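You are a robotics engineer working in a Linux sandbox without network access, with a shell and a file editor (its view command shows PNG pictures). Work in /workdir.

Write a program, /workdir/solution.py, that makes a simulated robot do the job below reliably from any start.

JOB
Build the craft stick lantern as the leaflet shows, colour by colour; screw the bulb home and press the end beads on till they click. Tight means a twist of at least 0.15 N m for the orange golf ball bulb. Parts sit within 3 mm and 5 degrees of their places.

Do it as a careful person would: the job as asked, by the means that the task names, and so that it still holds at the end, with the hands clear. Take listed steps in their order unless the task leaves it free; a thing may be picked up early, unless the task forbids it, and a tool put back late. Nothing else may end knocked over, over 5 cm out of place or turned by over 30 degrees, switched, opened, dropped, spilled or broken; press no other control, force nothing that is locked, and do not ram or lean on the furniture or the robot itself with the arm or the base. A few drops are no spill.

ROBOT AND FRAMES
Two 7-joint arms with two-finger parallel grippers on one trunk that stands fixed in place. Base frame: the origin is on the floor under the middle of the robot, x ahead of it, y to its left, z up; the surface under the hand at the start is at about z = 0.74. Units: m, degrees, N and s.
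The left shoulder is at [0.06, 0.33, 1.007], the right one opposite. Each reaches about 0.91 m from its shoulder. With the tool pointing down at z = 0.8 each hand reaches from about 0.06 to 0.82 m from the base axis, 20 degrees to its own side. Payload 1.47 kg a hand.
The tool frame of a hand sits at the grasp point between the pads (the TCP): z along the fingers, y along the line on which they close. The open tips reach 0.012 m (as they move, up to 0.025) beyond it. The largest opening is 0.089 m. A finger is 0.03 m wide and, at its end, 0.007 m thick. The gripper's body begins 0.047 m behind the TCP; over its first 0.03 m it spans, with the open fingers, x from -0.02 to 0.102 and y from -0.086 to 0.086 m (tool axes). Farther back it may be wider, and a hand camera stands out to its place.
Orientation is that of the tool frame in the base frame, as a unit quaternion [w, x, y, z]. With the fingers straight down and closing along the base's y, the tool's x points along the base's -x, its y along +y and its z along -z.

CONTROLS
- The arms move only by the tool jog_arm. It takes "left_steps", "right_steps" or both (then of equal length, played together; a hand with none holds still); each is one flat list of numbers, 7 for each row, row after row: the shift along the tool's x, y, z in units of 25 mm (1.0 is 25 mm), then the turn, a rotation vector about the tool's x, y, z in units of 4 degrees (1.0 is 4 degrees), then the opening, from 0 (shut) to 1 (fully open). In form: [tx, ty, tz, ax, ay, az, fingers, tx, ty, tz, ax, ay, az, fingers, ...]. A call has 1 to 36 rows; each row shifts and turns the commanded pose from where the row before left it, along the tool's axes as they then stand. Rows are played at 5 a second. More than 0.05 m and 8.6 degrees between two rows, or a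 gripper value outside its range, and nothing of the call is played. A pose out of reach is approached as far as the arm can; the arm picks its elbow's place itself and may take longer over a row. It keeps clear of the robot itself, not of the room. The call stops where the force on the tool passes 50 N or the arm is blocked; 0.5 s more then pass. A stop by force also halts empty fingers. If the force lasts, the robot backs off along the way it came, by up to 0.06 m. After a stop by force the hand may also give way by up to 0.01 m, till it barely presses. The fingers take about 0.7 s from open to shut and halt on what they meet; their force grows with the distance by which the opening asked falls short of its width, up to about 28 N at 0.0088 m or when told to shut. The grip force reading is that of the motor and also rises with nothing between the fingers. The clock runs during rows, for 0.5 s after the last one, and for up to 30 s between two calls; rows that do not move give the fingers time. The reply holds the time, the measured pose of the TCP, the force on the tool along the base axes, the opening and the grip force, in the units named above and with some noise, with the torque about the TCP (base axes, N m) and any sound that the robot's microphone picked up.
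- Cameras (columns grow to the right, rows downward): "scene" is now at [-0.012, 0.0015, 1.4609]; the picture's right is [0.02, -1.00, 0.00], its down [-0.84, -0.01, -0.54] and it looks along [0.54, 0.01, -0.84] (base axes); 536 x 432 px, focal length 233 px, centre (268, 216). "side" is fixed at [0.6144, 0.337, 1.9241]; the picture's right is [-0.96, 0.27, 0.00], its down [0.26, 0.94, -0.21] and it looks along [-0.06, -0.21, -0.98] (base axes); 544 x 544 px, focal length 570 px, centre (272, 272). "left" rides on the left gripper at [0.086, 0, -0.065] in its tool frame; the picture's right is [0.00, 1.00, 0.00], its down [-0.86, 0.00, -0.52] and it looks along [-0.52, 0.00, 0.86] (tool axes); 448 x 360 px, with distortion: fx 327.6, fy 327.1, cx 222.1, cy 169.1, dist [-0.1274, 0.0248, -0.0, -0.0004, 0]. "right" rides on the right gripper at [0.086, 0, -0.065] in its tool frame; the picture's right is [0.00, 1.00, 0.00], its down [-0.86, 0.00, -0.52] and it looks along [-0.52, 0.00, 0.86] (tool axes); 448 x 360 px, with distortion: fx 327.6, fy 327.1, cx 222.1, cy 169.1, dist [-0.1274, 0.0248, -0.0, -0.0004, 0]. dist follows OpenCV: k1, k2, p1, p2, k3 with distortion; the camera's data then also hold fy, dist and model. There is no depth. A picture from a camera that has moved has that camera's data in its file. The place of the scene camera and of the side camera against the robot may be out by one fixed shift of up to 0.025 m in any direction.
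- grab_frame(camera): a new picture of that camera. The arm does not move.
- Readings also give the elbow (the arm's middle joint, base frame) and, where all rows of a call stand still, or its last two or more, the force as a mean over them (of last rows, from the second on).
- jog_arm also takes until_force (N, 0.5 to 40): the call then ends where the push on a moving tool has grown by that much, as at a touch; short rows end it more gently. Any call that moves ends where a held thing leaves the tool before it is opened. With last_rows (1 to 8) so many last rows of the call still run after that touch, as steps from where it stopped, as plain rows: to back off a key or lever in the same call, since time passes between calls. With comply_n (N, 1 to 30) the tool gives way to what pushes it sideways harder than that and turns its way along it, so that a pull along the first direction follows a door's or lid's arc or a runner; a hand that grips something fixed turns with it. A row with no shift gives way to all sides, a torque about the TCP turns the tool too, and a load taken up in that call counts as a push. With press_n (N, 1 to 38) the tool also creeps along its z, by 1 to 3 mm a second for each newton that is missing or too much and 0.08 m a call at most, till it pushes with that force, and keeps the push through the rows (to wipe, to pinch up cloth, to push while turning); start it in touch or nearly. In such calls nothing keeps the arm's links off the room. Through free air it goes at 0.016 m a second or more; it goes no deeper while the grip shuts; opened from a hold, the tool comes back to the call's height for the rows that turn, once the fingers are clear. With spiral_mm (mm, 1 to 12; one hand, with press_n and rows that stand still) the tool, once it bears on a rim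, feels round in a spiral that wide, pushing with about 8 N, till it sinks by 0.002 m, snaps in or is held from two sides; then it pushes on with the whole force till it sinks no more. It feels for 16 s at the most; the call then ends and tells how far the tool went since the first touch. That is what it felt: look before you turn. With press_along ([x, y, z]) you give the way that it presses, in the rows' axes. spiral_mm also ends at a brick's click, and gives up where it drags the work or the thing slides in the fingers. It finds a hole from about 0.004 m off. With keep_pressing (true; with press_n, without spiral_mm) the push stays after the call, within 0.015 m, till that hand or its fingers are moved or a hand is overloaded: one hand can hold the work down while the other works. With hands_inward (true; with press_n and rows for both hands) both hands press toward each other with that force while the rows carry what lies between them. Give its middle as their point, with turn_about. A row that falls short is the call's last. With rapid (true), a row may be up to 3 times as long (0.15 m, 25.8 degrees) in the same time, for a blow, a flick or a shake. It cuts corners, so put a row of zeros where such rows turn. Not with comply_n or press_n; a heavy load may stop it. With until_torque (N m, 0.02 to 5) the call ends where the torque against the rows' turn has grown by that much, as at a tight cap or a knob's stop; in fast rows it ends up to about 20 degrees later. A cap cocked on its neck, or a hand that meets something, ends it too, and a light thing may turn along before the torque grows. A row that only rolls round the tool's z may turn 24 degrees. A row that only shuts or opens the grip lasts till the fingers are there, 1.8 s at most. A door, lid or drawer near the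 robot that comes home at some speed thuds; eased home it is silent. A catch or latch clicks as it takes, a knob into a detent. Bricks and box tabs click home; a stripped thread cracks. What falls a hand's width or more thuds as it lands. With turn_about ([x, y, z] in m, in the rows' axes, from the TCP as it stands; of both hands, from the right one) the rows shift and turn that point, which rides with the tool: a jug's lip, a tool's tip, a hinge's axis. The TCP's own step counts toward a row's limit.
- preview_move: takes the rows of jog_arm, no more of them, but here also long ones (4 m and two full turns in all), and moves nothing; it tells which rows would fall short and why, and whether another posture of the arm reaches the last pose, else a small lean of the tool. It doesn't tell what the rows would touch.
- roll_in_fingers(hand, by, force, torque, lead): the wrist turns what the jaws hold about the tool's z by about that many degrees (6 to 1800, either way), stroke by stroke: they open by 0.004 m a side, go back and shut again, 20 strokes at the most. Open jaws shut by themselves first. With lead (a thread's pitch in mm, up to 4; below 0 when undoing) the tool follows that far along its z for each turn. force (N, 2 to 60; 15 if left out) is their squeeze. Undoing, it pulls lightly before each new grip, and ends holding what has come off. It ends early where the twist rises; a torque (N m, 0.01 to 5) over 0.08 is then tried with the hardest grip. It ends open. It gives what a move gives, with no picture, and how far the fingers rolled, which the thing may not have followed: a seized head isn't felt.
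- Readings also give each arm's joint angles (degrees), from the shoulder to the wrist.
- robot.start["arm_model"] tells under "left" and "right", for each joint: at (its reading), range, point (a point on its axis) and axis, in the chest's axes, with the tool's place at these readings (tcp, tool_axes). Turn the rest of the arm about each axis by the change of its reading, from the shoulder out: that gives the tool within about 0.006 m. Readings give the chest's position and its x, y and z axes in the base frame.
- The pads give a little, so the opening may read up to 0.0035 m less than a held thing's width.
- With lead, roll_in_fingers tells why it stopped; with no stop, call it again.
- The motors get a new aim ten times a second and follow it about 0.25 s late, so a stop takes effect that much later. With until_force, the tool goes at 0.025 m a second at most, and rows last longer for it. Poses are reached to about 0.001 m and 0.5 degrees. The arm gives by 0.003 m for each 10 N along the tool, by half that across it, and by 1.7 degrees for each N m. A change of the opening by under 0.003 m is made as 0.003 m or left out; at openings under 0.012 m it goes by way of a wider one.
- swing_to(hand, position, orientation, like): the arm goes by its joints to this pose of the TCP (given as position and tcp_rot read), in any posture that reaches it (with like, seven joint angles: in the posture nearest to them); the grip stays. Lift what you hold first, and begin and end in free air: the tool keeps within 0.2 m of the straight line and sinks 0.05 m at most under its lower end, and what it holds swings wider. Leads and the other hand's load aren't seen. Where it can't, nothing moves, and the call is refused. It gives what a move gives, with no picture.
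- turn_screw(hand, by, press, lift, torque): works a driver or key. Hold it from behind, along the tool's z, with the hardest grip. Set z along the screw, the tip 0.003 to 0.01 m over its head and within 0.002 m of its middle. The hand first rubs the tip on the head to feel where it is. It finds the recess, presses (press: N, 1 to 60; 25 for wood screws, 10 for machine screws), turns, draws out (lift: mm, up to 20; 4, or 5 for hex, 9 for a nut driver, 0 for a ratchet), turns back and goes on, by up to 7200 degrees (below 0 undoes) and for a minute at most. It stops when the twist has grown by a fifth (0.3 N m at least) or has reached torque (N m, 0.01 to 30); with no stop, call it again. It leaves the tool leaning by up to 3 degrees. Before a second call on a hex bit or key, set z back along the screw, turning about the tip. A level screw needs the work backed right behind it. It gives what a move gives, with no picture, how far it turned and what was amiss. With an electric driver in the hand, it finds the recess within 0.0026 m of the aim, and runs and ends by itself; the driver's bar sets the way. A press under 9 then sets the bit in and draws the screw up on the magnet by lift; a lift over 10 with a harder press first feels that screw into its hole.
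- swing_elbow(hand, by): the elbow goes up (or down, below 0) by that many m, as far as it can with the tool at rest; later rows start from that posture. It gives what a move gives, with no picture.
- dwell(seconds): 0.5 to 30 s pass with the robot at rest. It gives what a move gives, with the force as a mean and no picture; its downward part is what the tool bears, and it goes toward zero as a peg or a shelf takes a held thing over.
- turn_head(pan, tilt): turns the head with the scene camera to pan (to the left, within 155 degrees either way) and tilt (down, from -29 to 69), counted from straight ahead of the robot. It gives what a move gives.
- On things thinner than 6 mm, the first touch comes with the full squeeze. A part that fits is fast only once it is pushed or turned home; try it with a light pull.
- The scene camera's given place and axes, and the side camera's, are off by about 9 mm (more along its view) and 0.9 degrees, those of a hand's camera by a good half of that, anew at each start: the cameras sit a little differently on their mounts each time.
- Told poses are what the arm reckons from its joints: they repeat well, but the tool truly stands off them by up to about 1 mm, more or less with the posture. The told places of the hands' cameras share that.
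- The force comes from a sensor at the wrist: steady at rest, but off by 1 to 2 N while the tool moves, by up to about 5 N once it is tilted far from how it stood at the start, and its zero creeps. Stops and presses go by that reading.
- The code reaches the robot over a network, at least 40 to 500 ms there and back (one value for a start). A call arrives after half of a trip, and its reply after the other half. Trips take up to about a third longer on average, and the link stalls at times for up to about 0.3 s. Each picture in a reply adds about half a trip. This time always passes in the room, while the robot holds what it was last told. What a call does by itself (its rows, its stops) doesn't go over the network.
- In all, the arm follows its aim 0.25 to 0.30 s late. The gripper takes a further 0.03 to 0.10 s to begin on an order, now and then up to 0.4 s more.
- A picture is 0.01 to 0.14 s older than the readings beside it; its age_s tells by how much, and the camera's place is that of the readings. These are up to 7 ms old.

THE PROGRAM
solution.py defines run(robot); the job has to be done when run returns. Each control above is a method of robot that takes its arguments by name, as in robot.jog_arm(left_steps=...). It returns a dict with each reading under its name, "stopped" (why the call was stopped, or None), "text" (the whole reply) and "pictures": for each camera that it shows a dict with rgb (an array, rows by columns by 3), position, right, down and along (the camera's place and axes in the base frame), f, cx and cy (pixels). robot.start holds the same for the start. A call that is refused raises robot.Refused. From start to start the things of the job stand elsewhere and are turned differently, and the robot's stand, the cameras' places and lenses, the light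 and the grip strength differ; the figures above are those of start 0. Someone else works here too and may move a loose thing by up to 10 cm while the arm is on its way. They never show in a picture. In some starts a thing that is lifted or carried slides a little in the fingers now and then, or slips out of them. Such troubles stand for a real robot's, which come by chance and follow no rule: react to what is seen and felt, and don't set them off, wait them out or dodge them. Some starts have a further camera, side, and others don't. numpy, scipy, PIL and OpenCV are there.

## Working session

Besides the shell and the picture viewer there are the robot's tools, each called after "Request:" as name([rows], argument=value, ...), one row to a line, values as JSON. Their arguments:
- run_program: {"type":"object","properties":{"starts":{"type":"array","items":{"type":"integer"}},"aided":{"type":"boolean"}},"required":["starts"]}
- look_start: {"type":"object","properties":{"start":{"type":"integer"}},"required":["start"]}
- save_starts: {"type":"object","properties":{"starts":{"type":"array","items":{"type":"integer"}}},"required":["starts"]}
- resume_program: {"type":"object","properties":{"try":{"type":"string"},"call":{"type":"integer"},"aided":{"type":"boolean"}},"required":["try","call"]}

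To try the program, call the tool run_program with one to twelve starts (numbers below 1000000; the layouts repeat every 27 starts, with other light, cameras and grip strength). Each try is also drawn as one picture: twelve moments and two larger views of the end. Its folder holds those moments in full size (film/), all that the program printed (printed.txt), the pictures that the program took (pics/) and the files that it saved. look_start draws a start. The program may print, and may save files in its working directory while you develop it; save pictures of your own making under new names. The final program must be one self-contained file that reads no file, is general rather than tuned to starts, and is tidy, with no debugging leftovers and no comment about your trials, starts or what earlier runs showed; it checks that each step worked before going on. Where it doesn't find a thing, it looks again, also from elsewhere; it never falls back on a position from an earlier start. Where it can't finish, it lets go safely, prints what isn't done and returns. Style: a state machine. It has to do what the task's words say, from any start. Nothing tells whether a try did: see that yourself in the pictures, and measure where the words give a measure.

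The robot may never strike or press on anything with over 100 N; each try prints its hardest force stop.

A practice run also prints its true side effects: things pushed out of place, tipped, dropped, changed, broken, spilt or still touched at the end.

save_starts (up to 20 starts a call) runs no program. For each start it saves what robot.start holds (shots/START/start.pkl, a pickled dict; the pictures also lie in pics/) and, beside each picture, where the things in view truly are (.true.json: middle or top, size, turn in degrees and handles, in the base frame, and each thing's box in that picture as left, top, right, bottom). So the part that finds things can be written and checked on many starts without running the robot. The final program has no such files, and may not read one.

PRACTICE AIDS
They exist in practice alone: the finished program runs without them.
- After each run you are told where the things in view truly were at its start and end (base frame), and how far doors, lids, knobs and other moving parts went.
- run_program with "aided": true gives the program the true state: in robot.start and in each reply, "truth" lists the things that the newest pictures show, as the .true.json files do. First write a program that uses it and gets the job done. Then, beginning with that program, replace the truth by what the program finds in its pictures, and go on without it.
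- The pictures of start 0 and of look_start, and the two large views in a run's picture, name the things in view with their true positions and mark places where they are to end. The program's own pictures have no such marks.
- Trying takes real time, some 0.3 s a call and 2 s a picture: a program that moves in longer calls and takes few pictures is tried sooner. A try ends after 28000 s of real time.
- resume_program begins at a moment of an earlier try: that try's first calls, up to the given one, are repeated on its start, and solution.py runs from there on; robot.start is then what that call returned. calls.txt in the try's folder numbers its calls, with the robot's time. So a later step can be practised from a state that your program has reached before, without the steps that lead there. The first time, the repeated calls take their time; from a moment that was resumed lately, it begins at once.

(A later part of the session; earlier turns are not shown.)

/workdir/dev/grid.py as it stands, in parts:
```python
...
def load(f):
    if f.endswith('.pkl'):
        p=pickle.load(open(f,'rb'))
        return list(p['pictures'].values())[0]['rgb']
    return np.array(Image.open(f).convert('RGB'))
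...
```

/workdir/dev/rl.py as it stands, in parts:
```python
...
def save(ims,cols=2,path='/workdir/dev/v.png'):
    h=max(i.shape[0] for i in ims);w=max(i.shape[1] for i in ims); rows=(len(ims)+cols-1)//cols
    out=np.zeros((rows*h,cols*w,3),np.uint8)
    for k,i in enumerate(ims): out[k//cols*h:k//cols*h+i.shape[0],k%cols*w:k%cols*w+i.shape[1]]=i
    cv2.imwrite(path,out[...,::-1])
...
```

View /workdir/dev/v.png

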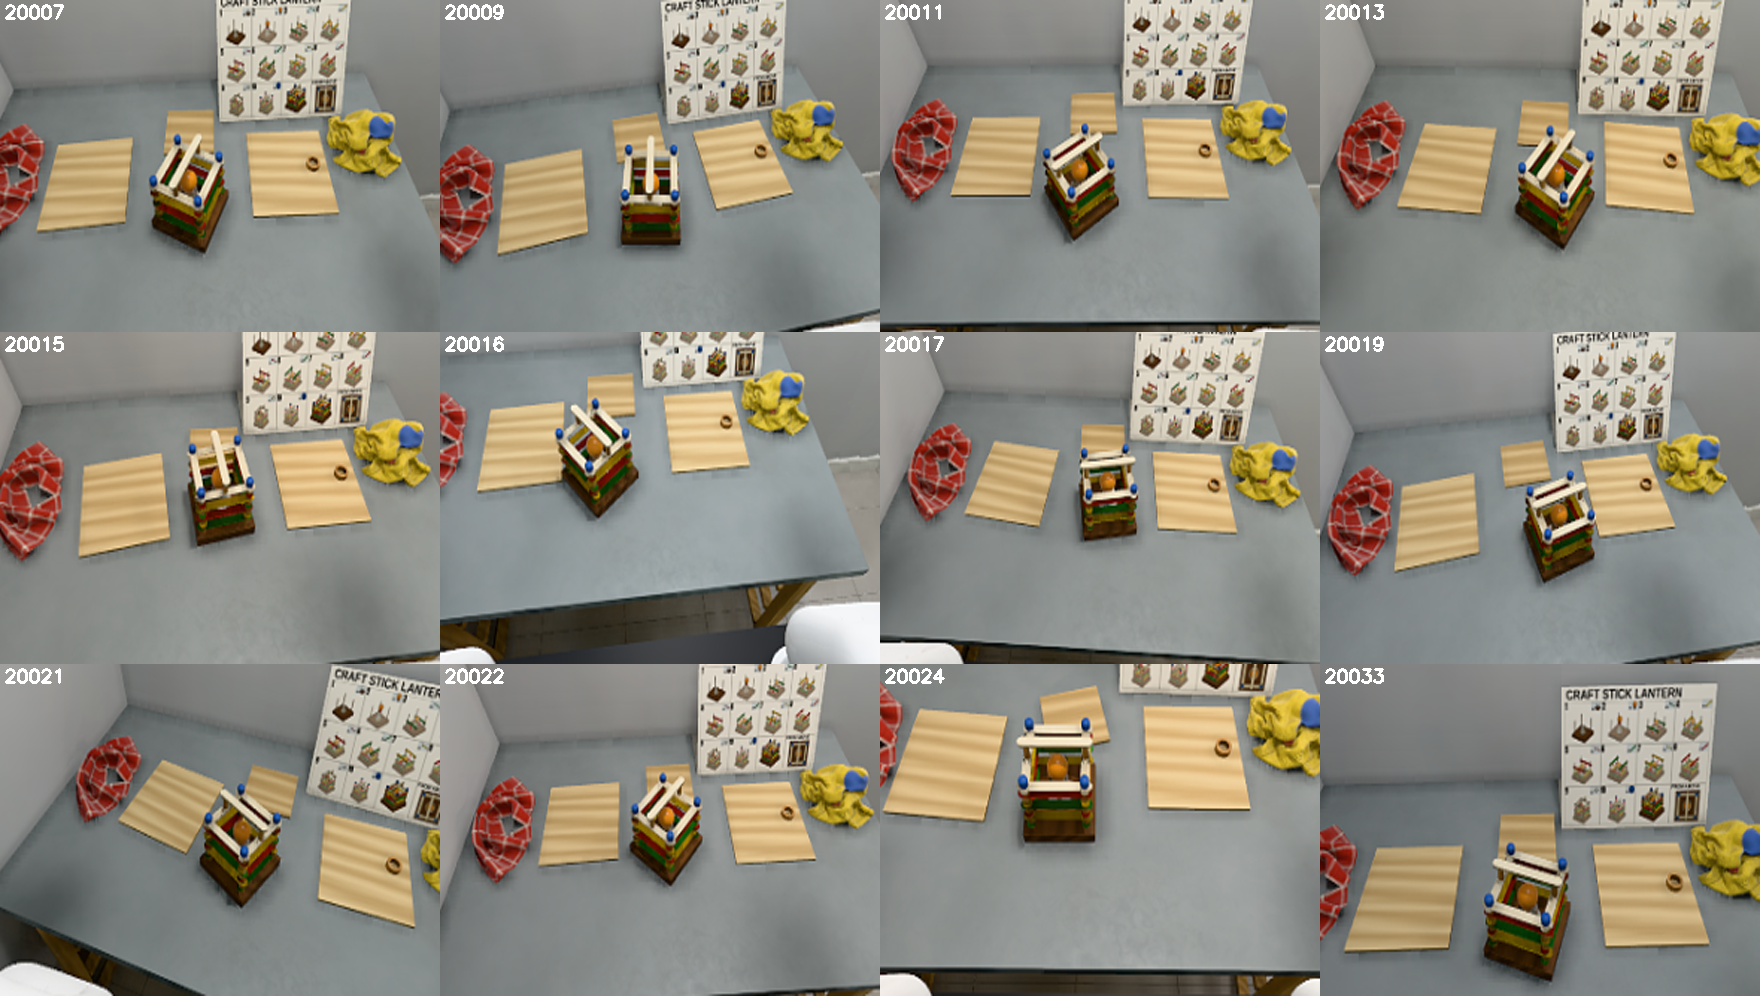

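```bash
cd /workdir/runs/036_start20019 && cat printed.txt | cut -c1-250; head -3 calls.txt | cut -c1-300; grep -n -i "force\b\|stopped\|passed" calls.txt | grep -v until_force | cut -c1-260 | head -20; ls pics | wc -l; ls film
```

```text
mount: the green slat does not sit in the fingers as it should
mount: the bead does not sit in the fingers as it should
inspect: the right arm did not get through: stopped (right hand): the force on the tool passed its limit at 50 N (the readings are from after the stop); the commanded pose is now the measured one
The lantern is built.
1 2.4 s swing_to
2 4.8 s swing_to
3 7.1 s swing_to
502
00_0s.png
01_55s.png
02_97s.png
03_175s.png
04_263s.png
05_446s.png
06_550s.png
07_763s.png
08_1072s.png
09_1324s.png
10_1571s.png
11_1771s.png
```

```bash
cd /workdir && cat src/h_plan.py src/g_world.py
```

```text
# ---------------------------------------------------------------- planning: costs of poses, routes of parts, paths

HOVER = 0.05           # a hand comes down on a part from this far above its grasp
CARRY = 0.03           # a part is carried this far over things, and slowly, so that it has not far to fall
DRAW_BACK = 0.09       # hands that meet come from this far behind, and go back as far
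MARGINS = (0.006, 0.003, 0.01)    # the room on each side of a part between open fingers, the usual one first
DRAG = 0.04            # how far a slat is drawn out from between others
REGRASP = 6            # the cost of changing the grasp once

# state: the name of the job's state that carries it out; goal: the pose that the part is to get
Choice = namedtuple("Choice", "cost state arm tool opening grasp goal", defaults=[None] * 6)
NO_WAY = Choice(np.inf)


def best_of(*choices):
    return min(choices, key=lambda choice: choice.cost)


def spread(poses, points):
    """The points as they stand at each of the poses."""
    poses = np.asarray(poses, np.float32)
    return points.astype(np.float32) @ poses[:, :3, :3].transpose(0, 2, 1) + poses[:, None, :3, 3]


def lifted(poses, by):
    poses = np.array(poses)
    poses[..., 2, 3] += by
    return poses


def crowding(terrain, tools, opening, may_lift=0.0):
    """The cost of being near things for a hand at these poses, and the lift (up to may_lift) that helps."""
    cost, lift = np.full(len(tools), np.inf), np.zeros(len(tools))
    rows = np.flatnonzero(tools[:, 2, 2] < -0.35)
    hand = hand_points(round(opening, 3))
    backs = np.abs(hand[0][:, 1]) > opening / 2 + 0.005
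    for chunk in np.array_split(rows, len(rows) // 500 + 1) if len(rows) else ():
        fingers, body = (spread(tools[chunk], points) for points in hand)
        tight = np.maximum(terrain.sunk(fingers, 0.002) + 0.001, terrain.sunk(body, 0.006) + 0.003)
        wide = np.maximum(terrain.sunk(fingers[:, backs], 0.008), terrain.sunk(body, 0.012) + 0.004)
        doubt = [terrain.under(terrain.doubt, points) for points in (fingers, body)]
        wanted = [tight + 0.001, wide * (may_lift > 0.02), doubt[0].max(1) * (may_lift < 0.02)]
        lift[chunk] = np.clip(np.max(wanted, 0), 0, may_lift)
        tight, wide = tight - lift[chunk], wide - lift[chunk]
        cost[chunk] = np.where(tight > 0.003, np.inf, 18 * ramp(tight, 0, 0.003)) + 1.5 * ramp(wide, 0, 0.006)
        cost[chunk] += np.minimum(sum(2 * (ramp(d - lift[chunk, None], 0, 0.035) ** 3).sum(1) for d in doubt), 40)
    return cost, lift


def strain(terrain, arm, cost, *stations):
    """The cost with that of the arm's postures added; each station holds a pose for every entry of the cost."""
    cost = np.array(cost, float)
    for tools in stations:
        rows = np.flatnonzero(np.isfinite(cost))
        if len(rows):
            q, awkward = arm.kin.solve(tools[rows])
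            forearm = arm.kin.forearm(q)
            clear = (terrain.sunk(forearm, 0.055) < -0.055) & clear_of_other(arm, forearm, tools[rows])
            cost[rows] += np.where(clear, awkward / len(stations), np.inf)
    for T in arm.barred:
        alike = np.sum(tools[:, :3, :3] * T[:3, :3], (1, 2)) > 2.9
        cost[alike & (norm(tools[:, :3, 3] - T[:3, 3]) < 0.12)] += 5
    return cost


def parking(side):
    return hand_down((0.44, 0.35 * side, TABLE + 0.56), 0, 25)


def clear_of_other(arm, forearm, tools):
    """Whether the forearm and the hand keep away from the other arm's shoulder, and from its hand where that parks."""
    shoulder = arm.kin.shoulder * (1, -1, 1)
    other = [apply(parking(-arm.side), np.linspace(0, -0.25, 4)[:, None] * UP),
             np.linspace(shoulder - 0.25 * UP, shoulder + 0.1 * UP, 5)]
    own = np.hstack([forearm, spread(tools, np.array([(0, 0, -0.16), (0.04, 0, -0.08)]))])
    return norm(own[:, :, None] - np.vstack(other)).min((1, 2)) > 0.215


class Routes:
    """The cheapest ways for a part of a kind from where it lies to one of the places (in the base's axes).

    If no grasp serves for both ends, the part is put down and taken anew, or given to the other hand.
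    With no places, it is only to be taken away.
    """

    def __init__(self, world, arms, kind, places, base=None):
        self.world, self.arms, self.kind, self.places = world, arms, kind, places
        self.base = world.base if base is None else base
        self.terrain = Terrain(world)
        self.rests = self.from_rest = None
        self.mounts, self.onwards = {}, {}

    def mounting(self, arm, k):
        """The best way to mount the part at once from its k-th grasp."""
        if (arm, k) not in self.mounts:
            self.mounts[arm, k] = self.mount(arm, self.kind.grasps[k])
        return self.mounts[arm, k]

    def going_on(self, arm, k):
        """The best next move from its k-th grasp."""
        if (arm, k) not in self.onwards:
            self.onwards[arm, k] = self.onward(arm, self.kind.grasps[k], self.mounting(arm, k))
        return self.onwards[arm, k]

    def onward(self, arm, grasp, direct):
        """The best next move for a hand with this grasp, given its best way to mount the part at once."""
        if direct.cost < REGRASP + 3:
            return direct
        return best_of(direct, self.set_down(arm, grasp), self.hand_over(arm, grasp))

    def mount(self, arm, grasp):
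        """The best way to bring the held part home: tool is the lowest pose that the hand can go down to."""
        best, opening = NO_WAY, grasp.width + 0.008
        for place in self.places if grasp.exact else ():
            twins = np.array(self.kind.twins(place))
            entry = self.kind.mouth - place[2, 3]
            home = self.base @ twins @ grasp.tool
            cost, lift = crowding(self.terrain, home, opening, entry - self.kind.engage)
            tools = lifted(home, lift)
            cost = strain(self.terrain, arm, cost + 20 * lift, tools, lifted(home, entry + 0.025))
            k = cost.argmin()
            best = best_of(best, Choice(cost[k], "mount", arm, tools[k], opening, grasp, twins[k]))
        return best

    def access(self, poses, grasp, margin, arms, may_lift, tilts=(0,)):
        """For parts at the poses: each arm's cost of the grasp, with the hand's pose."""
        about = [pose(self.kind.anchor) @ turn("y", tilt) @ pose(-self.kind.anchor) for tilt in tilts]
        ways = [[twin @ tilt for twin in self.kind.twins(T) for tilt in about] for T in poses]
        tools = np.concatenate(ways) @ grasp.tool
        cost, lift = crowding(self.terrain, tools, grasp.width + 2 * margin, may_lift)
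        cost += np.resize(np.abs(tilts), len(cost)) / 8 + 300 * (np.minimum(lift, 0.006) + abs(MARGINS[0] - margin))
        tools = lifted(tools, lift)
        ends = np.cumsum([len(way) for way in ways])
        found = {}
        for arm in arms:
            total = strain(self.terrain, arm, cost, tools, lifted(tools, HOVER))
            rows = [start + total[start:end].argmin() for start, end in zip([0, *ends], ends)]
            found[arm] = total[rows], tools[rows]
        return found

    def release(self, grasp, arms):
        return self.access(self.rests, grasp, 0.004, arms, self.kind.release_drop, self.kind.release_tilts)

    def weigh_rests(self):
        """Finds free places to put the part down, and the cost from each; a round part may need up to three."""
        kind, arms = self.kind, self.arms
        radius = min(kind.size / 2 + 0.02, 0.095)
        spots = self.terrain.benches(radius, self.base[:3, 3], [arm.kin.shoulder for arm in arms])
        self.rests = [pose(spot) @ rest for spot in spots for rest in kind.rests()]
        if not self.rests:
            return
        grasps = [grasp for grasp in kind.grasps if grasp.exact or kind.round]
        to_go = {arm: [self.mounting(arm, k).cost for k in range(len(grasps))] for arm in arms}
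        taking = [self.access(self.rests, grasp, MARGINS[0], arms, grasp.spare) for grasp in grasps]
        putting = [self.release(grasp, arms) for grasp in grasps]
        for _ in range(3):
            self.from_rest = np.min([take[arm][0] + grasp.cost + cost for arm in arms
                                     for grasp, take, cost in zip(grasps, taking, to_go[arm])], 0)
            for arm in arms:
                by_rest = [np.min(put[arm][0] + self.from_rest) + REGRASP for put in putting]
                to_go[arm] = np.minimum(to_go[arm], by_rest)

    def set_down(self, arm, grasp):
        """The best way to put the held part down for another grasp."""
        if self.rests is None:
            self.weigh_rests()
        if not self.rests:
            return NO_WAY
        cost, tools = self.release(grasp, [arm])[arm]
        cost += self.from_rest + REGRASP
        k = cost.argmin()
        return Choice(cost[k], "set_down", arm, tools[k], grasp.width + 0.01, grasp, self.rests[k])

    def hand_over(self, giver, held):
        """The best way for the other hand to take a slat that is held from below or from the side."""
        if not isinstance(self.kind, Slat) or held.tool[2, 2] < -0.6:
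            return NO_WAY
        taker = self.arms[1 - self.arms.index(giver)]

        def reach(arm, tools, cost):
            cost = np.where((tools[:, 1, 2] * arm.side < -0.4) & (tools[:, 2, 2] < 0.2), cost, np.inf)
            return strain(self.terrain, arm, cost, tools, tools @ shift(z=-DRAW_BACK))

        def swept(tool, opening):
            points = np.vstack(hand_points(round(opening, 3)))
            return np.vstack([apply(tool @ shift(z=-back), points) for back in (0, 0.03, 0.06)])

        air = np.array([hand_down((x, 0, self.world.table + 0.3), yaw, pitch) @ turn("z", roll) @ inv(held.tool)
                        for x in (0.38, 0.46) for yaw in np.array([30, 50, 70, 90]) * -giver.side
                        for pitch in (45, 65, 85) for roll in range(0, 360, 30)])
        given = reach(giver, air @ held.tool, np.full(len(air), 2 * REGRASP))
        giving, best = cKDTree(swept(held.tool, held.width + 0.014)), NO_WAY
        for grasp, twin in product(self.kind.grasps, self.kind.twins(np.eye(4))):
            tool, opening = twin @ grasp.tool, grasp.width + 0.016
            if grasp.exact and np.isinf(giving.query(swept(tool, opening), distance_upper_bound=0.009)[0].min()):
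                cost = given + grasp.cost
                cost = reach(taker, air @ tool, np.where(cost < best.cost, cost, np.inf))
                n = cost.argmin()
                best = best_of(best, Choice(cost[n], "hand_over", taker, air[n] @ tool, opening, grasp, air[n]))
        return best

    def pick(self, part, failed=()):
        """The best way to take a loose part; failed holds the hand's poses of earlier tries."""
        best = NO_WAY
        T = part.pose if self.places else self.kind.as_taken_anyhow(part.pose)
        rounds = [(0, self.mounting), (REGRASP, self.going_on)] if self.places else [(0, lambda arm, k: Choice(0))]
        for (least, further), (k, grasp), margin in product(rounds, enumerate(self.kind.grasps), MARGINS):
            if grasp.cost + least < best.cost and (grasp.exact or further != self.mounting):
                for arm, ((cost,), (tool,)) in self.access([T], grasp, margin, self.arms, grasp.spare).items():
                    cost += grasp.cost + arm.parked * 0.5
                    cost += sum(8 * np.less(apart(other, tool), (0.01, 18)).all() for other in failed)
                    if cost + least < best.cost:
                        cost += further(arm, k).cost
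                        best = best_of(best, Choice(cost, None, arm, tool, grasp.width + 2 * margin, grasp))
        return best


def press_pose(terrain, arms, centres, radius):
    """The best (arm, pose) for shut fingers to bear from above on a ball at or near the first of the centres."""
    tools = np.array([hand_down(centre, yaw, pitch) @ shift(z=-radius - tip_reach(0))
                      for centre in centres for pitch in range(0, 41, 8) for yaw in range(0, 360, 15)])
    cost = crowding(terrain, lifted(tools, 0.008), 0.0)[0] + 30 * (1 + tools[:, 2, 2])
    cost += 200 * norm(centres - centres[0]).repeat(len(tools) // len(centres))
    return cheapest([strain(terrain, arm, cost + arm.parked, tools, lifted(tools, 0.03)) for arm in arms], arms, tools)


def screwing_pose(terrain, arms, centre):
    """The best (arm, pose) to turn the bulb from, with the wrist free to roll either way."""
    tools = np.array([hand_down(centre, yaw) @ shift(z=0.018 - tip_reach(0.045)) for yaw in range(0, 360, 15)])
    costs = [np.abs(arm.kin.solve(tools)[0][:, 6]) / 60 + arm.parked / 2 for arm in arms]
    return cheapest([strain(terrain, *pair, tools, lifted(tools, HOVER)) for pair in zip(arms, costs)], arms, tools)


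def dragging_poses(terrain, arms, slats):
    """The best (arm, (first pose, last pose)) for a fingertip's edge to draw one of the slats along its length."""
    ways, cost = [], []
    for rank, slat in enumerate(slats):
        for T in slat.kind.twins(slat.pose):
            ahead = apply(T, [(x, 0, 0.004) for x in np.arange(0.09, 0.08 + DRAG, 0.005)])
            beside = apply(T, list(product(np.arange(0, 0.075, 0.005), (-0.018, 0.018), [0.012])))
            price = 10 * np.sum(terrain.under(np.maximum(terrain.grown(0.006), terrain.doubt), ahead) > 0)
            price += 5 * rank + np.sum(terrain.under(terrain.height, beside) > 0)
            for yaw, pitch in product(range(0, 360, 30), (20, 35)):
                tool = hand_down(apply(T, LAYER * UP), yaw, pitch) @ shift(0.015, 0, -tip_reach(0))
                ways.append((tool, pose(DRAG * T[:3, 0]) @ tool))
                cost.append(price + pitch / 10)
    if not ways:
        raise OutOfReach("nothing can be taken or drawn out of the way")
    first, last = np.array(ways).swapaxes(0, 1)
    cost += crowding(terrain, lifted(first, 0.003), 0.0)[0] + crowding(terrain, lifted(last, 0.003), 0.0)[0]
    return cheapest([strain(terrain, arm, cost, last, lifted(first, 0.03)) for arm in arms], arms, ways)


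def cheapest(costs, arms, tools):
    if not np.isfinite(np.min(costs)):
        raise OutOfReach("no hand can get there")
    arm, k = np.unravel_index(np.argmin(costs), np.shape(costs))
    return arms[arm], tools[k]


def viewpoint(terrain, arms, target, distance, earlier, whim):
    """The best (arm, pose) for a clear look at the target, from elsewhere than the earlier pictures."""
    directions = [UP] + [apply(turn("z", azimuth) @ turn("y", tilt), UP)
                         for tilt in (20, 40) for azimuth in range(0, 360, 30)]
    tools, cost = [], []
    for direction in directions:
        eye = target + distance * direction
        blocked = terrain.sunk(np.linspace(target + 0.05 * direction, eye, 40), 0.012) > 0
        angles = [np.degrees(np.arccos(min(1, np.dot(direction, unit(shot.eye - target))))) for shot in earlier]
        price = 30 * blocked + sum(max(0, 50 - angle) ** 2 / 150 for angle in angles)
        price += (0 if earlier else 8 * (1 - direction[2])) + whim * CHANCE.random()
< truncated lines 274-287 >
..., goal)[0] / 0.012, np.abs(then - now).max() / 6))
    tools = arm.kin.forward(np.radians(np.linspace(now, then, count)))[0]
    tools[[0, -1]] = arm.aim, goal
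    need = tools[:, 2, 3] + terrain.sunk(spread(tools, cloud), 0.025) + CARRY
    need[[0, -1]] = np.maximum(need[[0, -1]], tools[[0, -1], 2, 3])
    steps = 0.024 * np.abs(np.subtract.outer(range(count), range(count)))
    tools[:, 2, 3] = np.max(need - steps, 1)
    smooth = np.abs(np.diff([arm.joints, *arm.kin.solve(tools)[0]], axis=0)).max() < 30
    return list(tools) if smooth and np.isfinite(strain(terrain, arm, np.zeros(count), tools)).all() else []


def path(terrain, arm, goal, cloud):
    """A way for a hand with this cloud of points: up to a first pose, a swing to a second, down to the goal."""
    def ladder(T):
        back = unit((arm.kin.shoulder - T[:3, 3]) * (1, 1, 0))
        rungs = [(rise + pull / 2, pose(UP * rise + back * pull) @ T)
                 for rise in (0, 0.03, 0.06, 0.1, 0.14, 0.19, 0.25) for pull in (0, 0.6 * rise, 0.6 * rise + 0.06)]
        q, awkward = arm.kin.solve([rung for _, rung in rungs])
        depth = max(0, terrain.sunk(apply(T, cloud), 0.004)) + 0.001
        for (price, rung), posture, extra in zip(rungs, q, awkward):
            line = [pose(p, T[:3, :3]) for p in np.linspace(T[:3, 3], rung[:3, 3], 8)]
            if np.isfinite(extra) and terrain.sunk(spread(line, cloud), 0.004).max() < depth:
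                yield price + extra / 100, rung, posture

    now = arm.kin.solve([arm.aim])[0][0]
    starts = [(price, T, arm.joints + q - now) for price, T, q in ladder(arm.aim)] or [(0, arm.aim, arm.joints)]
    for start, end in sorted(product(starts, ladder(goal)), key=lambda pair: pair[0][0] + pair[1][0]):
        postures = np.linspace(start[2], end[2], 6 + int(np.abs(end[2] - start[2]).max() / 3))
        tools = arm.kin.forward(np.radians(postures))[0]
        forearm = arm.kin.forearm(postures)
        clear = clear_of_other(arm, forearm, tools)
        if (terrain.sunk(spread(tools, cloud), 0.025).max() < -0.015 and terrain.sunk(forearm, 0.055).max() < -0.065
                and clear[clear.argmax():].all()):
            return start[1], end[1], end[2]
    raise OutOfReach(f"there is no clear way for the {arm.name} arm")


# ---------------------------------------------------------------- what is where

WALLS = (0.56, 0.63)   # the hands keep within this, ahead of the lantern and to its left
ORIGIN, GRID = np.array([0.1, -0.8]), (550, 800)
CELLS = ORIGIN + CELL * np.moveaxis(np.indices(GRID), 0, -1)
KINDS = (*SLATS.values(), FRAME, BULB, BEAD)


def disc(radius):
    size = 2 * int(round(radius / CELL)) + 1
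    return cv2.getStructuringElement(cv2.MORPH_ELLIPSE, (size, size))


def heights(pieces):
    """A map of the pieces' tops."""
    tops = np.zeros(GRID, np.float32)
    for piece in sorted(pieces, key=lambda piece: piece.points[:, 2].max()):
        outline = cv2.convexHull(np.round((piece.points[:, 1::-1] - ORIGIN[::-1]) / CELL * 16).astype(np.int32))
        cv2.fillConvexPoly(tops, outline, float(piece.points[:, 2].max()), shift=4)
    return tops


class World:
    """All that the pictures have told: the ground, the leaflet, the loose parts and the lantern."""

    def __init__(self):
        self.table = TABLE
        self.leaflet = None
        self.base = None
        self.built = []           # in the base's axes
        self.parts = []
        self.surveyed = False
        self.votes = np.zeros((3, *GRID), np.float32)    # bare table, board, something else

    def lantern(self):
        """The lantern as built so far, in the base's axes."""
        pieces = [piece for part in self.built for piece in part.pieces(0.2)
                  if piece.colour not in ("hole", "metal", "black")]
        stacked = [max([PLATE_TOP] + [piece.points[:, 2].max() for piece in pieces if piece.spans(corner)])
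                   for corner in CORNERS]
        return base_model(stacked) + pieces

    def lantern_in_place(self):
        return [] if self.base is None else [piece.placed(self.base) for piece in self.lantern()]

    def best_base(self, shots, guesses, slack, reaches):
        """The lantern fitted from the best of the guesses, or None if it shows at none."""
        model, slack = self.lantern(), (slack, slack, 0.001, 0.1, 0.1, 600 * slack)
        levels = [pose((*T[:2, 3], self.table)) @ turn("z", heading(T[:3, 0])) for T in guesses]
        fits = [Fit(shots, model, T, slack, reaches) for T in levels]
        fits = [fit for fit in fits if fit.support > (0.45 if fit.share("post", 1) > 0.5 else 0.7)]
        return max(fits, key=lambda fit: fit.score, default=None)

    def fit_base(self, shots):
        """The lantern fitted about where it was, or None."""
        nudges = [T for side in (1, -1) for T in (shift(0.004 * side), shift(0, 0.004 * side), turn("z", 2.5 * side))]
        for guesses in ([self.base], [self.base] + [self.base @ nudge for nudge in nudges]):
            fit = self.best_base(shots, guesses, 0.003, (6, 4, 3, 2.5, 2))
            if fit and fit.support > 0.7:
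                break
        return fit

    def fit_mounted(self, shots, kind, place):
        """The pose (in the base's axes) of a part at its place or higher on its posts, or None."""
        above = [piece for piece in self.lantern_in_place() if piece.colour in ("post", "orange")]
        shots = shots if kind.round else [shot.without(above, 3) for shot in shots]
        slack = (0.003, 0.003, 0.004, 5, 5, 1) if kind is BULB else (0.001, 0.001, 0.004, 2, 3, 1)
        fit = Fit(shots, kind.model, self.base @ place, slack)
        if fit.share(kind.colour) < 0.75:
            tilts = (0,) if kind.round else (0, -6, 6)
            guesses = [place @ shift(z=z) @ turn("y", tilt) for tilt in tilts
                       for z in np.arange(0, kind.mouth - place[2, 3] - 0.002, 0.006)]
            fit = max((Fit(shots, kind.model, self.base @ T, slack) for T in guesses), key=lambda fit: fit.score)
        seat = inv(self.base) @ fit.pose
        off = (seat - place)[:3, 3]
        return seat if fit.share(kind.colour) > 0.55 and norm(off[:2]) < 0.005 and off[2] > -0.004 else None

    def find_base(self, shot):
        """Looks for the lantern anywhere in a picture."""
        guesses = plate_spots(shot, self.table)
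        if self.built:
            globe = self.table + self.built[0].middle[2]
            guesses += [pose(point) @ turn("z", yaw) for point in round_blobs(shot, BULB.telltale, 0.0225, globe)
                        for yaw in range(0, 90, 9)]
        if self.base is not None:
            turns = [wrap(heading(T[:3, 0]) - heading(self.base[:3, 0]), 90) for T in guesses]
            guesses = [self.base] + [pose(T[:3, 3], self.base[:3, :3]) @ turn("z", a) for T, a in zip(guesses, turns)]
        fits = [self.best_base([shot], [T], 0.008, (10, 7, 5, 3, 2.5, 2)) for T in guesses]
        return max((fit for fit in fits if fit and fit.seen > 150), key=lambda fit: fit.score, default=None)

    def find_stray(self, shots, lost):
        """A part near where it was lost, however it lies, by where its colour shows from most sides; or None."""
        kind, spot = lost.kind, (*lost.middle[:2], self.table)
        known = [piece for piece in self.lantern_in_place() + self.loose_pieces() if piece.colour == kind.colour]
        shots = [shot.without(known) for shot in shots]
        room = spot + 0.004 * np.moveaxis(np.mgrid[-40:40, -40:40, :60], 0, -1).reshape(80, -1, 3)
        votes = sum(shot.shows(room) * (2 * sample(shot.colours[kind.telltale], shot.project(room)) - 1)
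                    for shot in shots)
        filled = votes.reshape(80, 80, -1) > 1.5
        labels = (ndimage.label(ndimage.binary_dilation(filled, iterations=3))[0] * filled).ravel()
        sizes = np.bincount(labels)[1:]
        clouds = [room.reshape(-1, 3)[labels == k + 1] for k in np.argsort(-sizes)[:3] if sizes[k] > 15]
        guesses = [lost.pose] + [T for cloud in clouds for T in kind.fillings(cloud)]
        fits = [kind.fit(shots, kind.fit(shots, T).pose) for T in guesses]
        fit = max(filter(kind.believes, fits), key=kind.merit, default=None)
        return fit and Part(kind, fit.pose)

    def near_lantern(self, part, margin):
        """Whether some of the part is over the base's plate, if that is wider by the margin."""
        return np.abs(apply(inv(self.base) @ part.pose, part.kind.hull)[:, :2]).max(1).min() < 0.08 + margin

    def behind_leaflet(self, points):
        sheet, width, _ = self.leaflet
        foot = frame_from(sheet[:3, 3], UP, sheet[:3, 0])
        local = apply(inv(foot), points)
        return np.where(np.abs(local[..., 0]) < width / 2, local[..., 1], -1)

    def observe(self, shot):
        """Brings the loose parts and the ground up to date with a picture."""
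        shot = shot.without(self.lantern_in_place(), 9)
        for part in self.parts:
            if shot.shows(apply(part.pose, part.kind.hull)).mean() > 0.8:
                fit = part.kind.fit([shot], part.pose)
                if part.pose[2, 2] < 0.9 or not part.kind.believes(fit):
                    fit = part.identify([shot], self.table)
                if part.kind.believes(fit):
                    part.pose = fit.pose
                else:
                    self.forget(part)
        for kind in KINDS:
            if sum(part.kind is kind for part in self.built) < kind.count:
                for fit in kind.find(shot.without(self.loose_pieces()), self.table):
                    self.add(Part(kind, fit.pose))
        self.paint(shot.without(self.loose_pieces()))
        self.votes[2][cv2.dilate(heights(self.loose_pieces()), disc(0.005)) > 0] = 0

    def next_to(self, part):
        """The loose parts that leave no room for a finger beside this one, the worst first."""
        around = cv2.dilate(heights(part.pieces()), disc(0.016)) > 0
        cells = {other: np.sum(around & (heights(other.pieces()) > 0)) for other in self.parts if other is not part}
        return sorted(filter(cells.get, cells), key=cells.get, reverse=True)

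    def accounts_for(self, kind):
        return sum(part.kind is kind for part in self.built + self.parts) >= kind.count

    def loose_pieces(self, but=None):
        return [piece for part in self.parts if part is not but for piece in part.pieces()]

    def add(self, part):
        same = any(other.kind is part.kind and norm(other.middle - part.middle) < 0.012 for other in self.parts)
        printed = self.leaflet and self.behind_leaflet(part.middle) > 0.005
        if not same and not printed and -0.01 < part.middle[2] - self.table < 0.09:
            self.parts.append(part)

    def forget(self, part):
        self.parts = [other for other in self.parts if other is not part]

    def paint(self, shot):
        low, high = (np.clip((shot.eye[:2] + d - ORIGIN) / CELL, 0, GRID).astype(int) for d in (-0.36, 0.36))
        box = np.s_[low[0]:high[0], low[1]:high[1]]
        points = np.dstack([CELLS[box], np.full(CELLS[box].shape[:2], self.table + BOARD)])
        seen, pixels = shot.shows(points), shot.project(points)
        weight = seen * (shot.eye[2] - self.table) ** 2 / norm(points - shot.eye) ** 4
        colours = shot.colours
        for votes, image in zip(self.votes, (colours["grey"], colours["board"],
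                                             colours["coloured"] * (1 - colours["board"]))):
            votes[box] = votes[box] * (1 - 0.3 * seen) + weight * sample(image.astype(np.float32), pixels)


class Terrain:
    """The world as a map of heights."""

    def __init__(self, world):
        self.table = world.table
        votes = np.stack([cv2.blur(layer, (3, 3)) for layer in world.votes])
        self.seen = votes.sum(0) > 0.5
        other = self.seen & (votes.argmax(0) == 2)
        self.other = cv2.morphologyEx(other.astype(np.uint8), cv2.MORPH_OPEN, disc(0.002)) > 0
        nearest = ndimage.distance_transform_edt(~self.seen | other, return_distances=False, return_indices=True)
        board = (votes[1] > votes[0])[tuple(nearest)].astype(np.uint8)
        self.board = cv2.morphologyEx(board, cv2.MORPH_OPEN, disc(0.012)) > 0
        self.floor = (self.table + BOARD * self.board).astype(np.float32)
        self.height = np.maximum(self.floor, heights(world.loose_pieces() + world.lantern_in_place()))
        if not world.surveyed:
            self.height[:] = self.table + POST_TOP + np.clip(CELLS[..., 0] - 0.8, 0, 0.15)
        if world.base is not None:
            self.height[np.any(CELLS - world.base[:2, 3] > WALLS, -1)] = 2.0
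        if world.leaflet:
            sheet, _, top = world.leaflet
            depth = world.behind_leaflet(np.dstack([CELLS, self.floor]))
            slope = np.minimum(depth / norm(sheet[:2, 1]), top) * sheet[2, 1]
            self.height = np.maximum(self.height, self.table + slope.astype(np.float32))
        self.doubt = cv2.dilate(self.other.astype(np.float32), disc(0.004)) * (self.table + 0.045)
        self.maps = {}

    def grown(self, margin):
        """The heights with everything wider by the margin; wide margins take in the things of unknown shape."""
        if margin not in self.maps:
            surface = np.maximum(self.height, self.doubt) if margin > 0.02 else self.height
            self.maps[margin] = cv2.dilate(surface, disc(margin))
        return self.maps[margin]

    @staticmethod
    def under(surface, points):
        """How far under a map's surface the points are."""
        cells = np.clip(np.rint((points[..., :2] - ORIGIN.astype(np.float32)) / CELL).astype(np.int32), 0,
                        np.array(GRID, np.int32) - 1)
        return surface[cells[..., 0], cells[..., 1]] - points[..., 2]

    def sunk(self, points, margin):
        """How far each cloud of points has to rise to be clear of things that are wider by the margin."""
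        return self.under(self.grown(margin), points).max(-1)

    def benches(self, radius, lantern, shoulders):
        """Free and level places round the lantern to put a part down, within easy reach."""
        edge = cv2.morphologyEx(self.board.astype(np.uint8), cv2.MORPH_GRADIENT, disc(0.002)) > 0
        room = ndimage.distance_transform_edt(self.seen & ~self.other & ~edge & (self.height <= self.floor)) * CELL
        near_work = np.all(np.abs(CELLS - lantern[:2]) < (0.16, 0.33), -1)
        off = [np.abs(norm(CELLS - shoulder[:2]) - 0.56) for shoulder in shoulders]
        spots = []
        for awkward in off + off + [np.maximum(*off)]:
            merit = np.where(near_work & (room > radius), np.minimum(room, 0.11) - 0.5 * awkward, -np.inf)
            for spot in spots:
                merit[norm(CELLS - spot[:2]) < 0.07] = -np.inf
            cell = np.unravel_index(merit.argmax(), GRID)
            if np.isfinite(merit[cell]):
                spots.append(np.append(CELLS[cell], self.floor[cell]))
        return spots
```

```bash
cd /workdir/runs/036_start20019 && awk '{print}' calls.txt | tail -260 | awk '{printf "%s:%s:%s  ", $1,$2,substr($4,1,5)} END{print ""}' | fold -w 220; ls pics | tail -70 | tr '\n' ' '
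```

```text
775:1306.3:jog_a  776:1306.5:grab_  777:1307.6:jog_a  778:1309.9:jog_a  779:1310.7:jog_a  780:1310.9:grab_  781:1312.4:jog_a  782:1314.1:jog_a  783:1315.0:jog_a  784:1315.2:grab_  785:1324.1:jog_a  786:1325.2:jog_a  787:
1326.1:jog_a  788:1326.2:grab_  789:1328.4:jog_a  790:1329.3:jog_a  791:1329.5:grab_  792:1331.1:jog_a  793:1333.5:jog_a  794:1334.4:jog_a  795:1334.6:grab_  796:1335.9:jog_a  797:1337.0:jog_a  798:1338.7:jog_a  799:1339
.6:jog_a  800:1339.8:grab_  801:1341.8:jog_a  802:1344.0:swing  803:1344.9:jog_a  804:1345.0:grab_  805:1347.3:jog_a  806:1349.7:swing  807:1350.8:jog_a  808:1353.7:jog_a  809:1354.9:jog_a  810:1356.2:jog_a  811:1357.5:j
og_a  812:1358.8:jog_a  813:1360.3:jog_a  814:1367.3:jog_a  815:1370.1:swing  816:1371.8:jog_a  817:1371.9:grab_  818:1374.4:swing  819:1375.3:jog_a  820:1375.5:grab_  821:1379.1:swing  822:1380.0:jog_a  823:1380.2:grab_
  824:1383.5:swing  825:1385.6:swing  826:1386.9:jog_a  827:1387.8:jog_a  828:1387.9:grab_  829:1389.0:jog_a  830:1391.3:jog_a  831:1392.2:jog_a  832:1392.3:grab_  833:1393.6:jog_a  834:1395.3:jog_a  835:1396.2:jog_a  83
6:1396.4:grab_  837:1405.3:jog_a  838:1407.2:jog_a  839:1408.1:jog_a  840:1408.3:grab_  841:1410.3:jog_a  842:1411.2:jog_a  843:1411.3:grab_  844:1413.0:jog_a  845:1415.1:jog_a  846:1416.0:jog_a  847:1416.1:grab_  848:14
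17.2:jog_a  849:1418.7:jog_a  850:1420.3:jog_a  851:1421.2:jog_a  852:1421.4:grab_  853:1423.5:jog_a  854:1425.7:swing  855:1426.5:jog_a  856:1426.7:grab_  857:1428.9:jog_a  858:1431.1:swing  859:1432.2:jog_a  860:1434.9
:jog_a  861:1436.2:jog_a  862:1437.5:jog_a  863:1438.8:jog_a  864:1440.1:jog_a  865:1441.4:jog_a  866:1442.7:jog_a  867:1444.0:jog_a  868:1445.3:jog_a  869:1446.8:jog_a  870:1448.8:jog_a  871:1450.2:jog_a  872:1451.8:swi
ng  873:1452.7:jog_a  874:1452.8:grab_  875:1455.4:swing  876:1456.3:jog_a  877:1456.5:grab_  878:1459.9:swing  879:1462.2:swing  880:1463.1:jog_a  881:1463.3:grab_  882:1468.8:swing  883:1471.1:swing  884:1472.4:jog_a  
885:1473.3:jog_a  886:1473.5:grab_  887:1474.5:jog_a  888:1476.8:jog_a  889:1477.7:jog_a  890:1477.8:grab_  891:1479.1:jog_a  892:1480.8:jog_a  893:1481.7:jog_a  894:1481.8:grab_  895:1490.7:jog_a  896:1494.2:jog_a  897:
1495.0:jog_a  898:1495.2:grab_  899:1497.2:jog_a  900:1498.1:jog_a  901:1498.3:grab_  902:1499.9:jog_a  903:1501.5:jog_a  904:1502.4:jog_a  905:1502.5:grab_  906:1512.3:jog_a  907:1513.2:jog_a  908:1513.3:grab_  909:1514
.3:jog_a  910:1516.1:jog_a  911:1517.0:jog_a  912:1517.2:grab_  913:1526.1:jog_a  914:1528.8:jog_a  915:1531.6:jog_a  916:1532.7:jog_a  917:1534.4:jog_a  918:1536.0:jog_a  919:1538.2:swing  920:1539.2:jog_a  921:1539.3:g
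rab_  922:1571.3:swing  923:1572.4:jog_a  924:1574.3:jog_a  925:1575.2:jog_a  926:1575.4:grab_  927:1582.6:swing  928:1583.5:jog_a  929:1583.6:grab_  930:1586.0:swing  931:1586.9:jog_a  932:1587.1:grab_  933:1589.7:swing
  934:1590.7:jog_a  935:1590.8:grab_  936:1594.5:swing  937:1596.2:jog_a  938:1596.3:grab_  939:1599.7:swing  940:1600.5:jog_a  941:1600.7:grab_  942:1606.3:swing  943:1609.1:jog_a  944:1610.0:jog_a  945:1610.2:grab_  94
6:1613.8:swing  947:1616.1:swing  948:1617.0:jog_a  949:1617.2:grab_  950:1620.3:swing  951:1621.2:jog_a  952:1621.4:grab_  953:1627.7:swing  954:1629.0:jog_a  955:1629.9:jog_a  956:1630.0:grab_  957:1631.1:jog_a  958:16
33.4:jog_a  959:1634.3:jog_a  960:1634.4:grab_  961:1635.7:jog_a  962:1637.4:jog_a  963:1638.3:jog_a  964:1638.5:grab_  965:1645.5:jog_a  966:1648.2:jog_a  967:1649.3:jog_a  968:1650.4:jog_a  969:1652.1:jog_a  970:1653.9
:jog_a  971:1655.2:jog_a  972:1657.6:swing  973:1660.0:swing  974:1660.9:jog_a  975:1661.1:grab_  976:1663.4:jog_a  977:1665.1:swing  978:1666.0:jog_a  979:1666.2:grab_  980:1669.3:swing  981:1670.2:jog_a  982:1670.3:gra
b_  983:1674.1:swing  984:1676.4:swing  985:1677.5:jog_a  986:1678.8:jog_a  987:1679.7:jog_a  988:1679.9:grab_  989:1681.0:jog_a  990:1683.3:jog_a  991:1684.2:jog_a  992:1684.3:grab_  993:1685.6:jog_a  994:1687.3:jog_a  
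995:1688.2:jog_a  996:1688.3:grab_  997:1695.6:jog_a  998:1696.5:jog_a  999:1696.7:grab_  1000:1706.4:jog_a  1001:1711.1:jog_a  1002:1713.1:swing  1003:1714.8:jog_a  1004:1715.0:grab_  1005:1719.2:swing  1006:1727.7:jog_
a  1007:1732.4:jog_a  1008:1733.5:jog_a  1009:1733.6:grab_  1010:1735.6:jog_a  1011:1736.5:jog_a  1012:1736.7:grab_  1013:1738.3:jog_a  1014:1740.4:jog_a  1015:1741.3:jog_a  1016:1741.5:grab_  1017:1742.7:jog_a  1018:174
4.4:jog_a  1019:1745.3:jog_a  1020:1745.5:grab_  1021:1747.5:jog_a  1022:1750.0:swing  1023:1750.9:jog_a  1024:1751.1:grab_  1025:1753.3:jog_a  1026:1755.9:swing  1027:1757.8:jog_a  1028:1760.6:jog_a  1029:1761.9:jog_a  
1030:1763.2:jog_a  1031:1764.5:jog_a  1032:1765.8:jog_a  1033:1767.3:jog_a  1034:1770.5:swing  
838_right.json 838_right.png 841_right.json 841_right.png 845_right.json 845_right.png 850_right.json 850_right.png 854_right.json 854_right.png 867_right.json 867_right.png 870_right.json 870_right.png 873_right.json 873_right.png 878_right.json 878_right.png 882_right.json 882_right.png 887_right.json 887_right.png 891_right.json 891_right.png 894_right.json 894_right.png 898_right.json 898_right.png 903_right.json 903_right.png 907_right.json 907_right.png 925_right.json 925_right.png 928_right.json 928_right.png 932_right.json 932_right.png 938_right.json 938_right.png 942_right.json 942_right.png 946_right.json 946_right.png 950_right.json 950_right.png 953_right.json 953_right.png 957_right.json 957_right.png 960_right.json 960_right.png 964_right.json 964_right.png 973_right.json 973_right.png 979_right.json 979_right.png 982_right.json 982_right.png 985_right.json 985_right.png 988_right.json 988_right.png 991_right.json 991_right.png 994_right.json 994_right.png 998_right.json 998_right.png 
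```

View /workdir/runs/036_start20019/film.png

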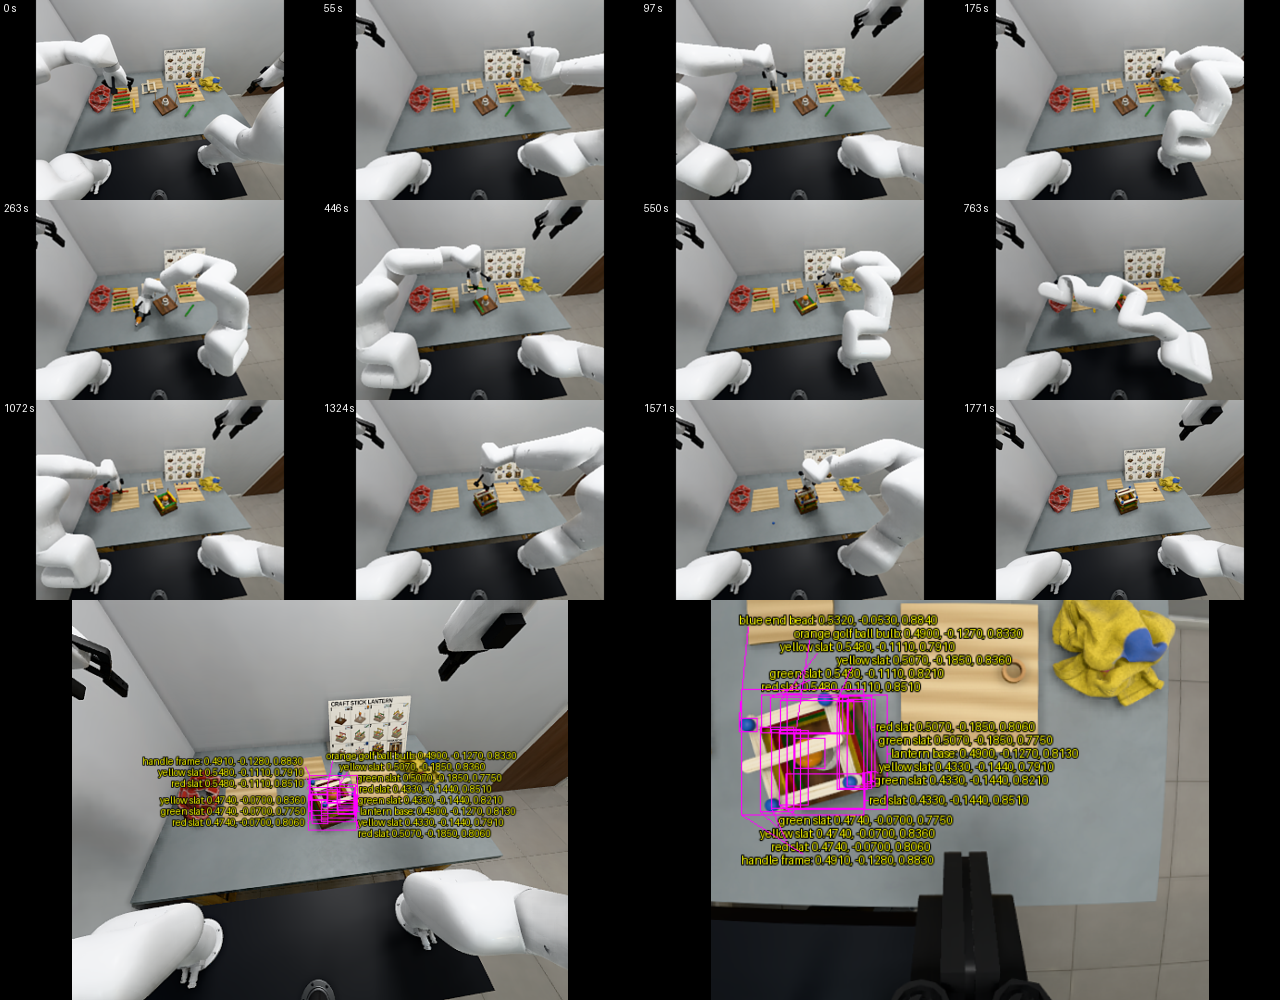

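```bash
cd /workdir/runs/036_start20019 && ls pics | sed 's/_.*//' | sort -n | uniq | tail -40 | tr '\n' ' '; cat ../../dev/rl.py; python - <<'E'
import json,glob
for n in (898,903,907,925,928,932):
    d=json.load(open(f'pics/{n}_right.json')); print(n,{k:d[k] for k in d if k in('position','along','time_s','down')})
E
cd /workdir/dev; python - <<'E'
from rl import *
d='/workdir/runs/036_start20019/'
im=cv2.imread(d+'film/10_1571s.png')[...,::-1]; print(im.shape)
ims=[cv2.resize(im[100:320,170:444],(448,360),interpolation=cv2.INTER_CUBIC)]
for n in (898,903,907,925,928): ims.append(cv2.imread(d+f'pics/{n}_right.png')[...,::-1])
save(ims,3)
E
```

```text
898 903 907 925 928 932 938 942 946 950 953 957 960 964 973 979 982 985 988 991 994 998 1002 1005 1009 1013 1017 1029 1033 1036 1042 1046 1050 1053 1058 1063 1066 1070 1075 1079 # helpers to reload a run
from lib import *
class Run:
    def __init__(s, name):
        s.name = name; d = pickle.load(open(f'/workdir/runs/{name}/snaps.pkl','rb')); s.snaps=d['snaps']; s.shots=d['shots']; s.start=d['start']
        s.K={k.name:k for k in KINDS}
        fs=sorted((f.split('/')[-1][:-4] for f in glob.glob(f'/workdir/runs/{name}/pics/*.png')),key=lambda f:int(f.split('_')[0])); fs=[f for f in fs if not f.startswith('000')]
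        if len(fs)!=len(s.shots): print('pics',len(fs),'shots',len(s.shots))
        s.files=dict(zip(sorted(s.shots)[::-1],fs[::-1]))
    def snap(s, call, state=None):
        c=[x for x in s.snaps if x[0]<=call and (state is None or x[1]==state)]
        return c[-1][2]
    def last(s): return s.snaps[-1][2]
    def shot(s, n, M=None):
        arm,tcp,gap,_=s.shots[n]
        if M is None: M=s.last()['arms'][0 if arm=='left' else 1]['mount_error']
        f=s.files[n]
        return Shot(loadpic(s.name,f),tcp,gap,M)
    def part(s,p): return None if p is None else Part(s.K[p[0]],p[1])
    def job(s, call, state=None):
        import zlib
        d=s.snap(call,state); r=R(); r.start=s.start; r.Refused=Exception; job=Job(r); P=s.part; w=job.world
        vars(w).update(d['world']); w.built = [P(p) for p in d['built']]; w.parts = [P(p) for p in d['parts']]
        w.votes = np.frombuffer(zlib.decompress(d['votes']), np.float16).reshape(w.votes.shape).astype(np.float32)
        job.steps = [(s.K[k], pl) for k, pl in d['steps']]; vars(job).update(d['job'])
        for a, e in zip(job.crew.arms, d['arms']):
            vars(a).update(e); a.held = P(e['held']); a.grasp = e['grasp'] and Grasp(*(e['grasp'] + (0.004,))[:5])
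            if a.name == d['arm']: job.arm = a
        job.part = P(d['part']) if d['index'] is None else w.parts[d['index']]
        return job
def save(ims,cols=2,path='/workdir/dev/v.png'):
    h=max(i.shape[0] for i in ims);w=max(i.shape[1] for i in ims); rows=(len(ims)+cols-1)//cols
    out=np.zeros((rows*h,cols*w,3),np.uint8)
    for k,i in enumerate(ims): out[k//cols*h:k//cols*h+i.shape[0],k%cols*w:k%cols*w+i.shape[1]]=i
    cv2.imwrite(path,out[...,::-1])
def fitview(sh,pieces,f,scale=3,crop=True):
    im=cv2.resize(sh.rgb.astype(np.uint8),None,fx=scale,fy=scale,interpolation=cv2.INTER_CUBIC)
    m=cv2.resize(sh.hidden.astype(np.uint8),None,fx=scale,fy=scale,interpolation=0); im[(m-cv2.erode(m,np.ones((3,3))))>0]=(255,0,255)
    _,P,n,t,b,o=f.match(sh,pieces,2)
    if not len(P): return im
    uv=sh.project(apply(f.pose,P)); miss=np.sum((uv-t)*n,1)
    for u,mi,be in zip(uv,miss,b):
        c=(0,255,255) if abs(mi)<1.2 and be>0.12 else (255,0,0) if be>0.12 else (255,255,0)
        cv2.circle(im,tuple(np.round(((u+0.5)*scale-0.5)*16).astype(int)),16,c,-1,cv2.LINE_AA,4)
    if crop:
        lo=np.maximum((uv.min(0)-20)*scale,0).astype(int); hi=((uv.max(0)+20)*scale).astype(int); im=im[lo[1]:hi[1],lo[0]:hi[0]]
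    return im
898 {'position': [0.5312, -0.2115, 0.9722], 'down': [-0.8517, 0.124, 0.5093], 'along': [-0.5041, 0.0721, -0.8607]}
903 {'position': [0.5312, -0.2113, 1.0185], 'down': [-0.8514, 0.1241, 0.5097], 'along': [-0.5046, 0.0718, -0.8604]}
907 {'position': [0.4468, -0.0316, 1.0747], 'down': [-0.4994, -0.6609, 0.5604], 'along': [-0.0032, -0.6453, -0.7639]}
925 {'position': [0.6787, -0.5804, 0.9369], 'down': [-0.4996, 0.814, 0.2963], 'along': [0.0002, 0.3421, -0.9396]}
928 {'position': [0.7875, -0.451, 0.9019], 'down': [-0.7951, 0.4733, 0.3792], 'along': [-0.5571, -0.3229, -0.7651]}
932 {'position': [0.6157, -0.4043, 0.9015], 'down': [0.2752, -0.7195, 0.6376], 'along': [0.3185, -0.5575, -0.7666]}
(400, 640, 3)
```

```bash
cd /workdir/runs/036_start20019 && python - <<'E'
import json,glob
for n in (960,964,973,979,982):
    d=json.load(open(f'pics/{n}_right.json')); print(n,{k:d[k] for k in d if k in('position','along','time_s','down')})
E
cd /workdir/dev; python - <<'E'
from rl import *
d='/workdir/runs/036_start20019/'
im=cv2.imread(d+'film/10_1571s.png')[...,::-1]; print(im.shape)
ims=[cv2.resize(im[80:300,190:464],(448,360),interpolation=cv2.INTER_CUBIC)]
for n in (960,964,973,979,982): ims.append(cv2.imread(d+f'pics/{n}_right.png')[...,::-1])
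save(ims,3)
E
```

```text
960 {'position': [0.6432, -0.1306, 0.9634], 'down': [-0.7125, -0.2791, 0.6437], 'along': [-0.5978, -0.2391, -0.7653]}
964 {'position': [0.6432, -0.1303, 1.0083], 'down': [-0.7125, -0.279, 0.6437], 'along': [-0.5978, -0.2388, -0.7652]}
973 {'position': [0.2374, 0.2148, 1.0793], 'down': [-0.0503, -0.9856, 0.1619], 'along': [0.2985, -0.1696, -0.9392]}
979 {'position': [0.61, -0.1012, 1.0347], 'down': [-0.8205, -0.4726, 0.3217], 'along': [-0.0636, -0.4838, -0.8729]}
982 {'position': [0.5215, -0.8219, 0.9397], 'down': [-0.0537, 0.9563, 0.2873], 'along': [0.1708, 0.2923, -0.941]}
(400, 640, 3)
```

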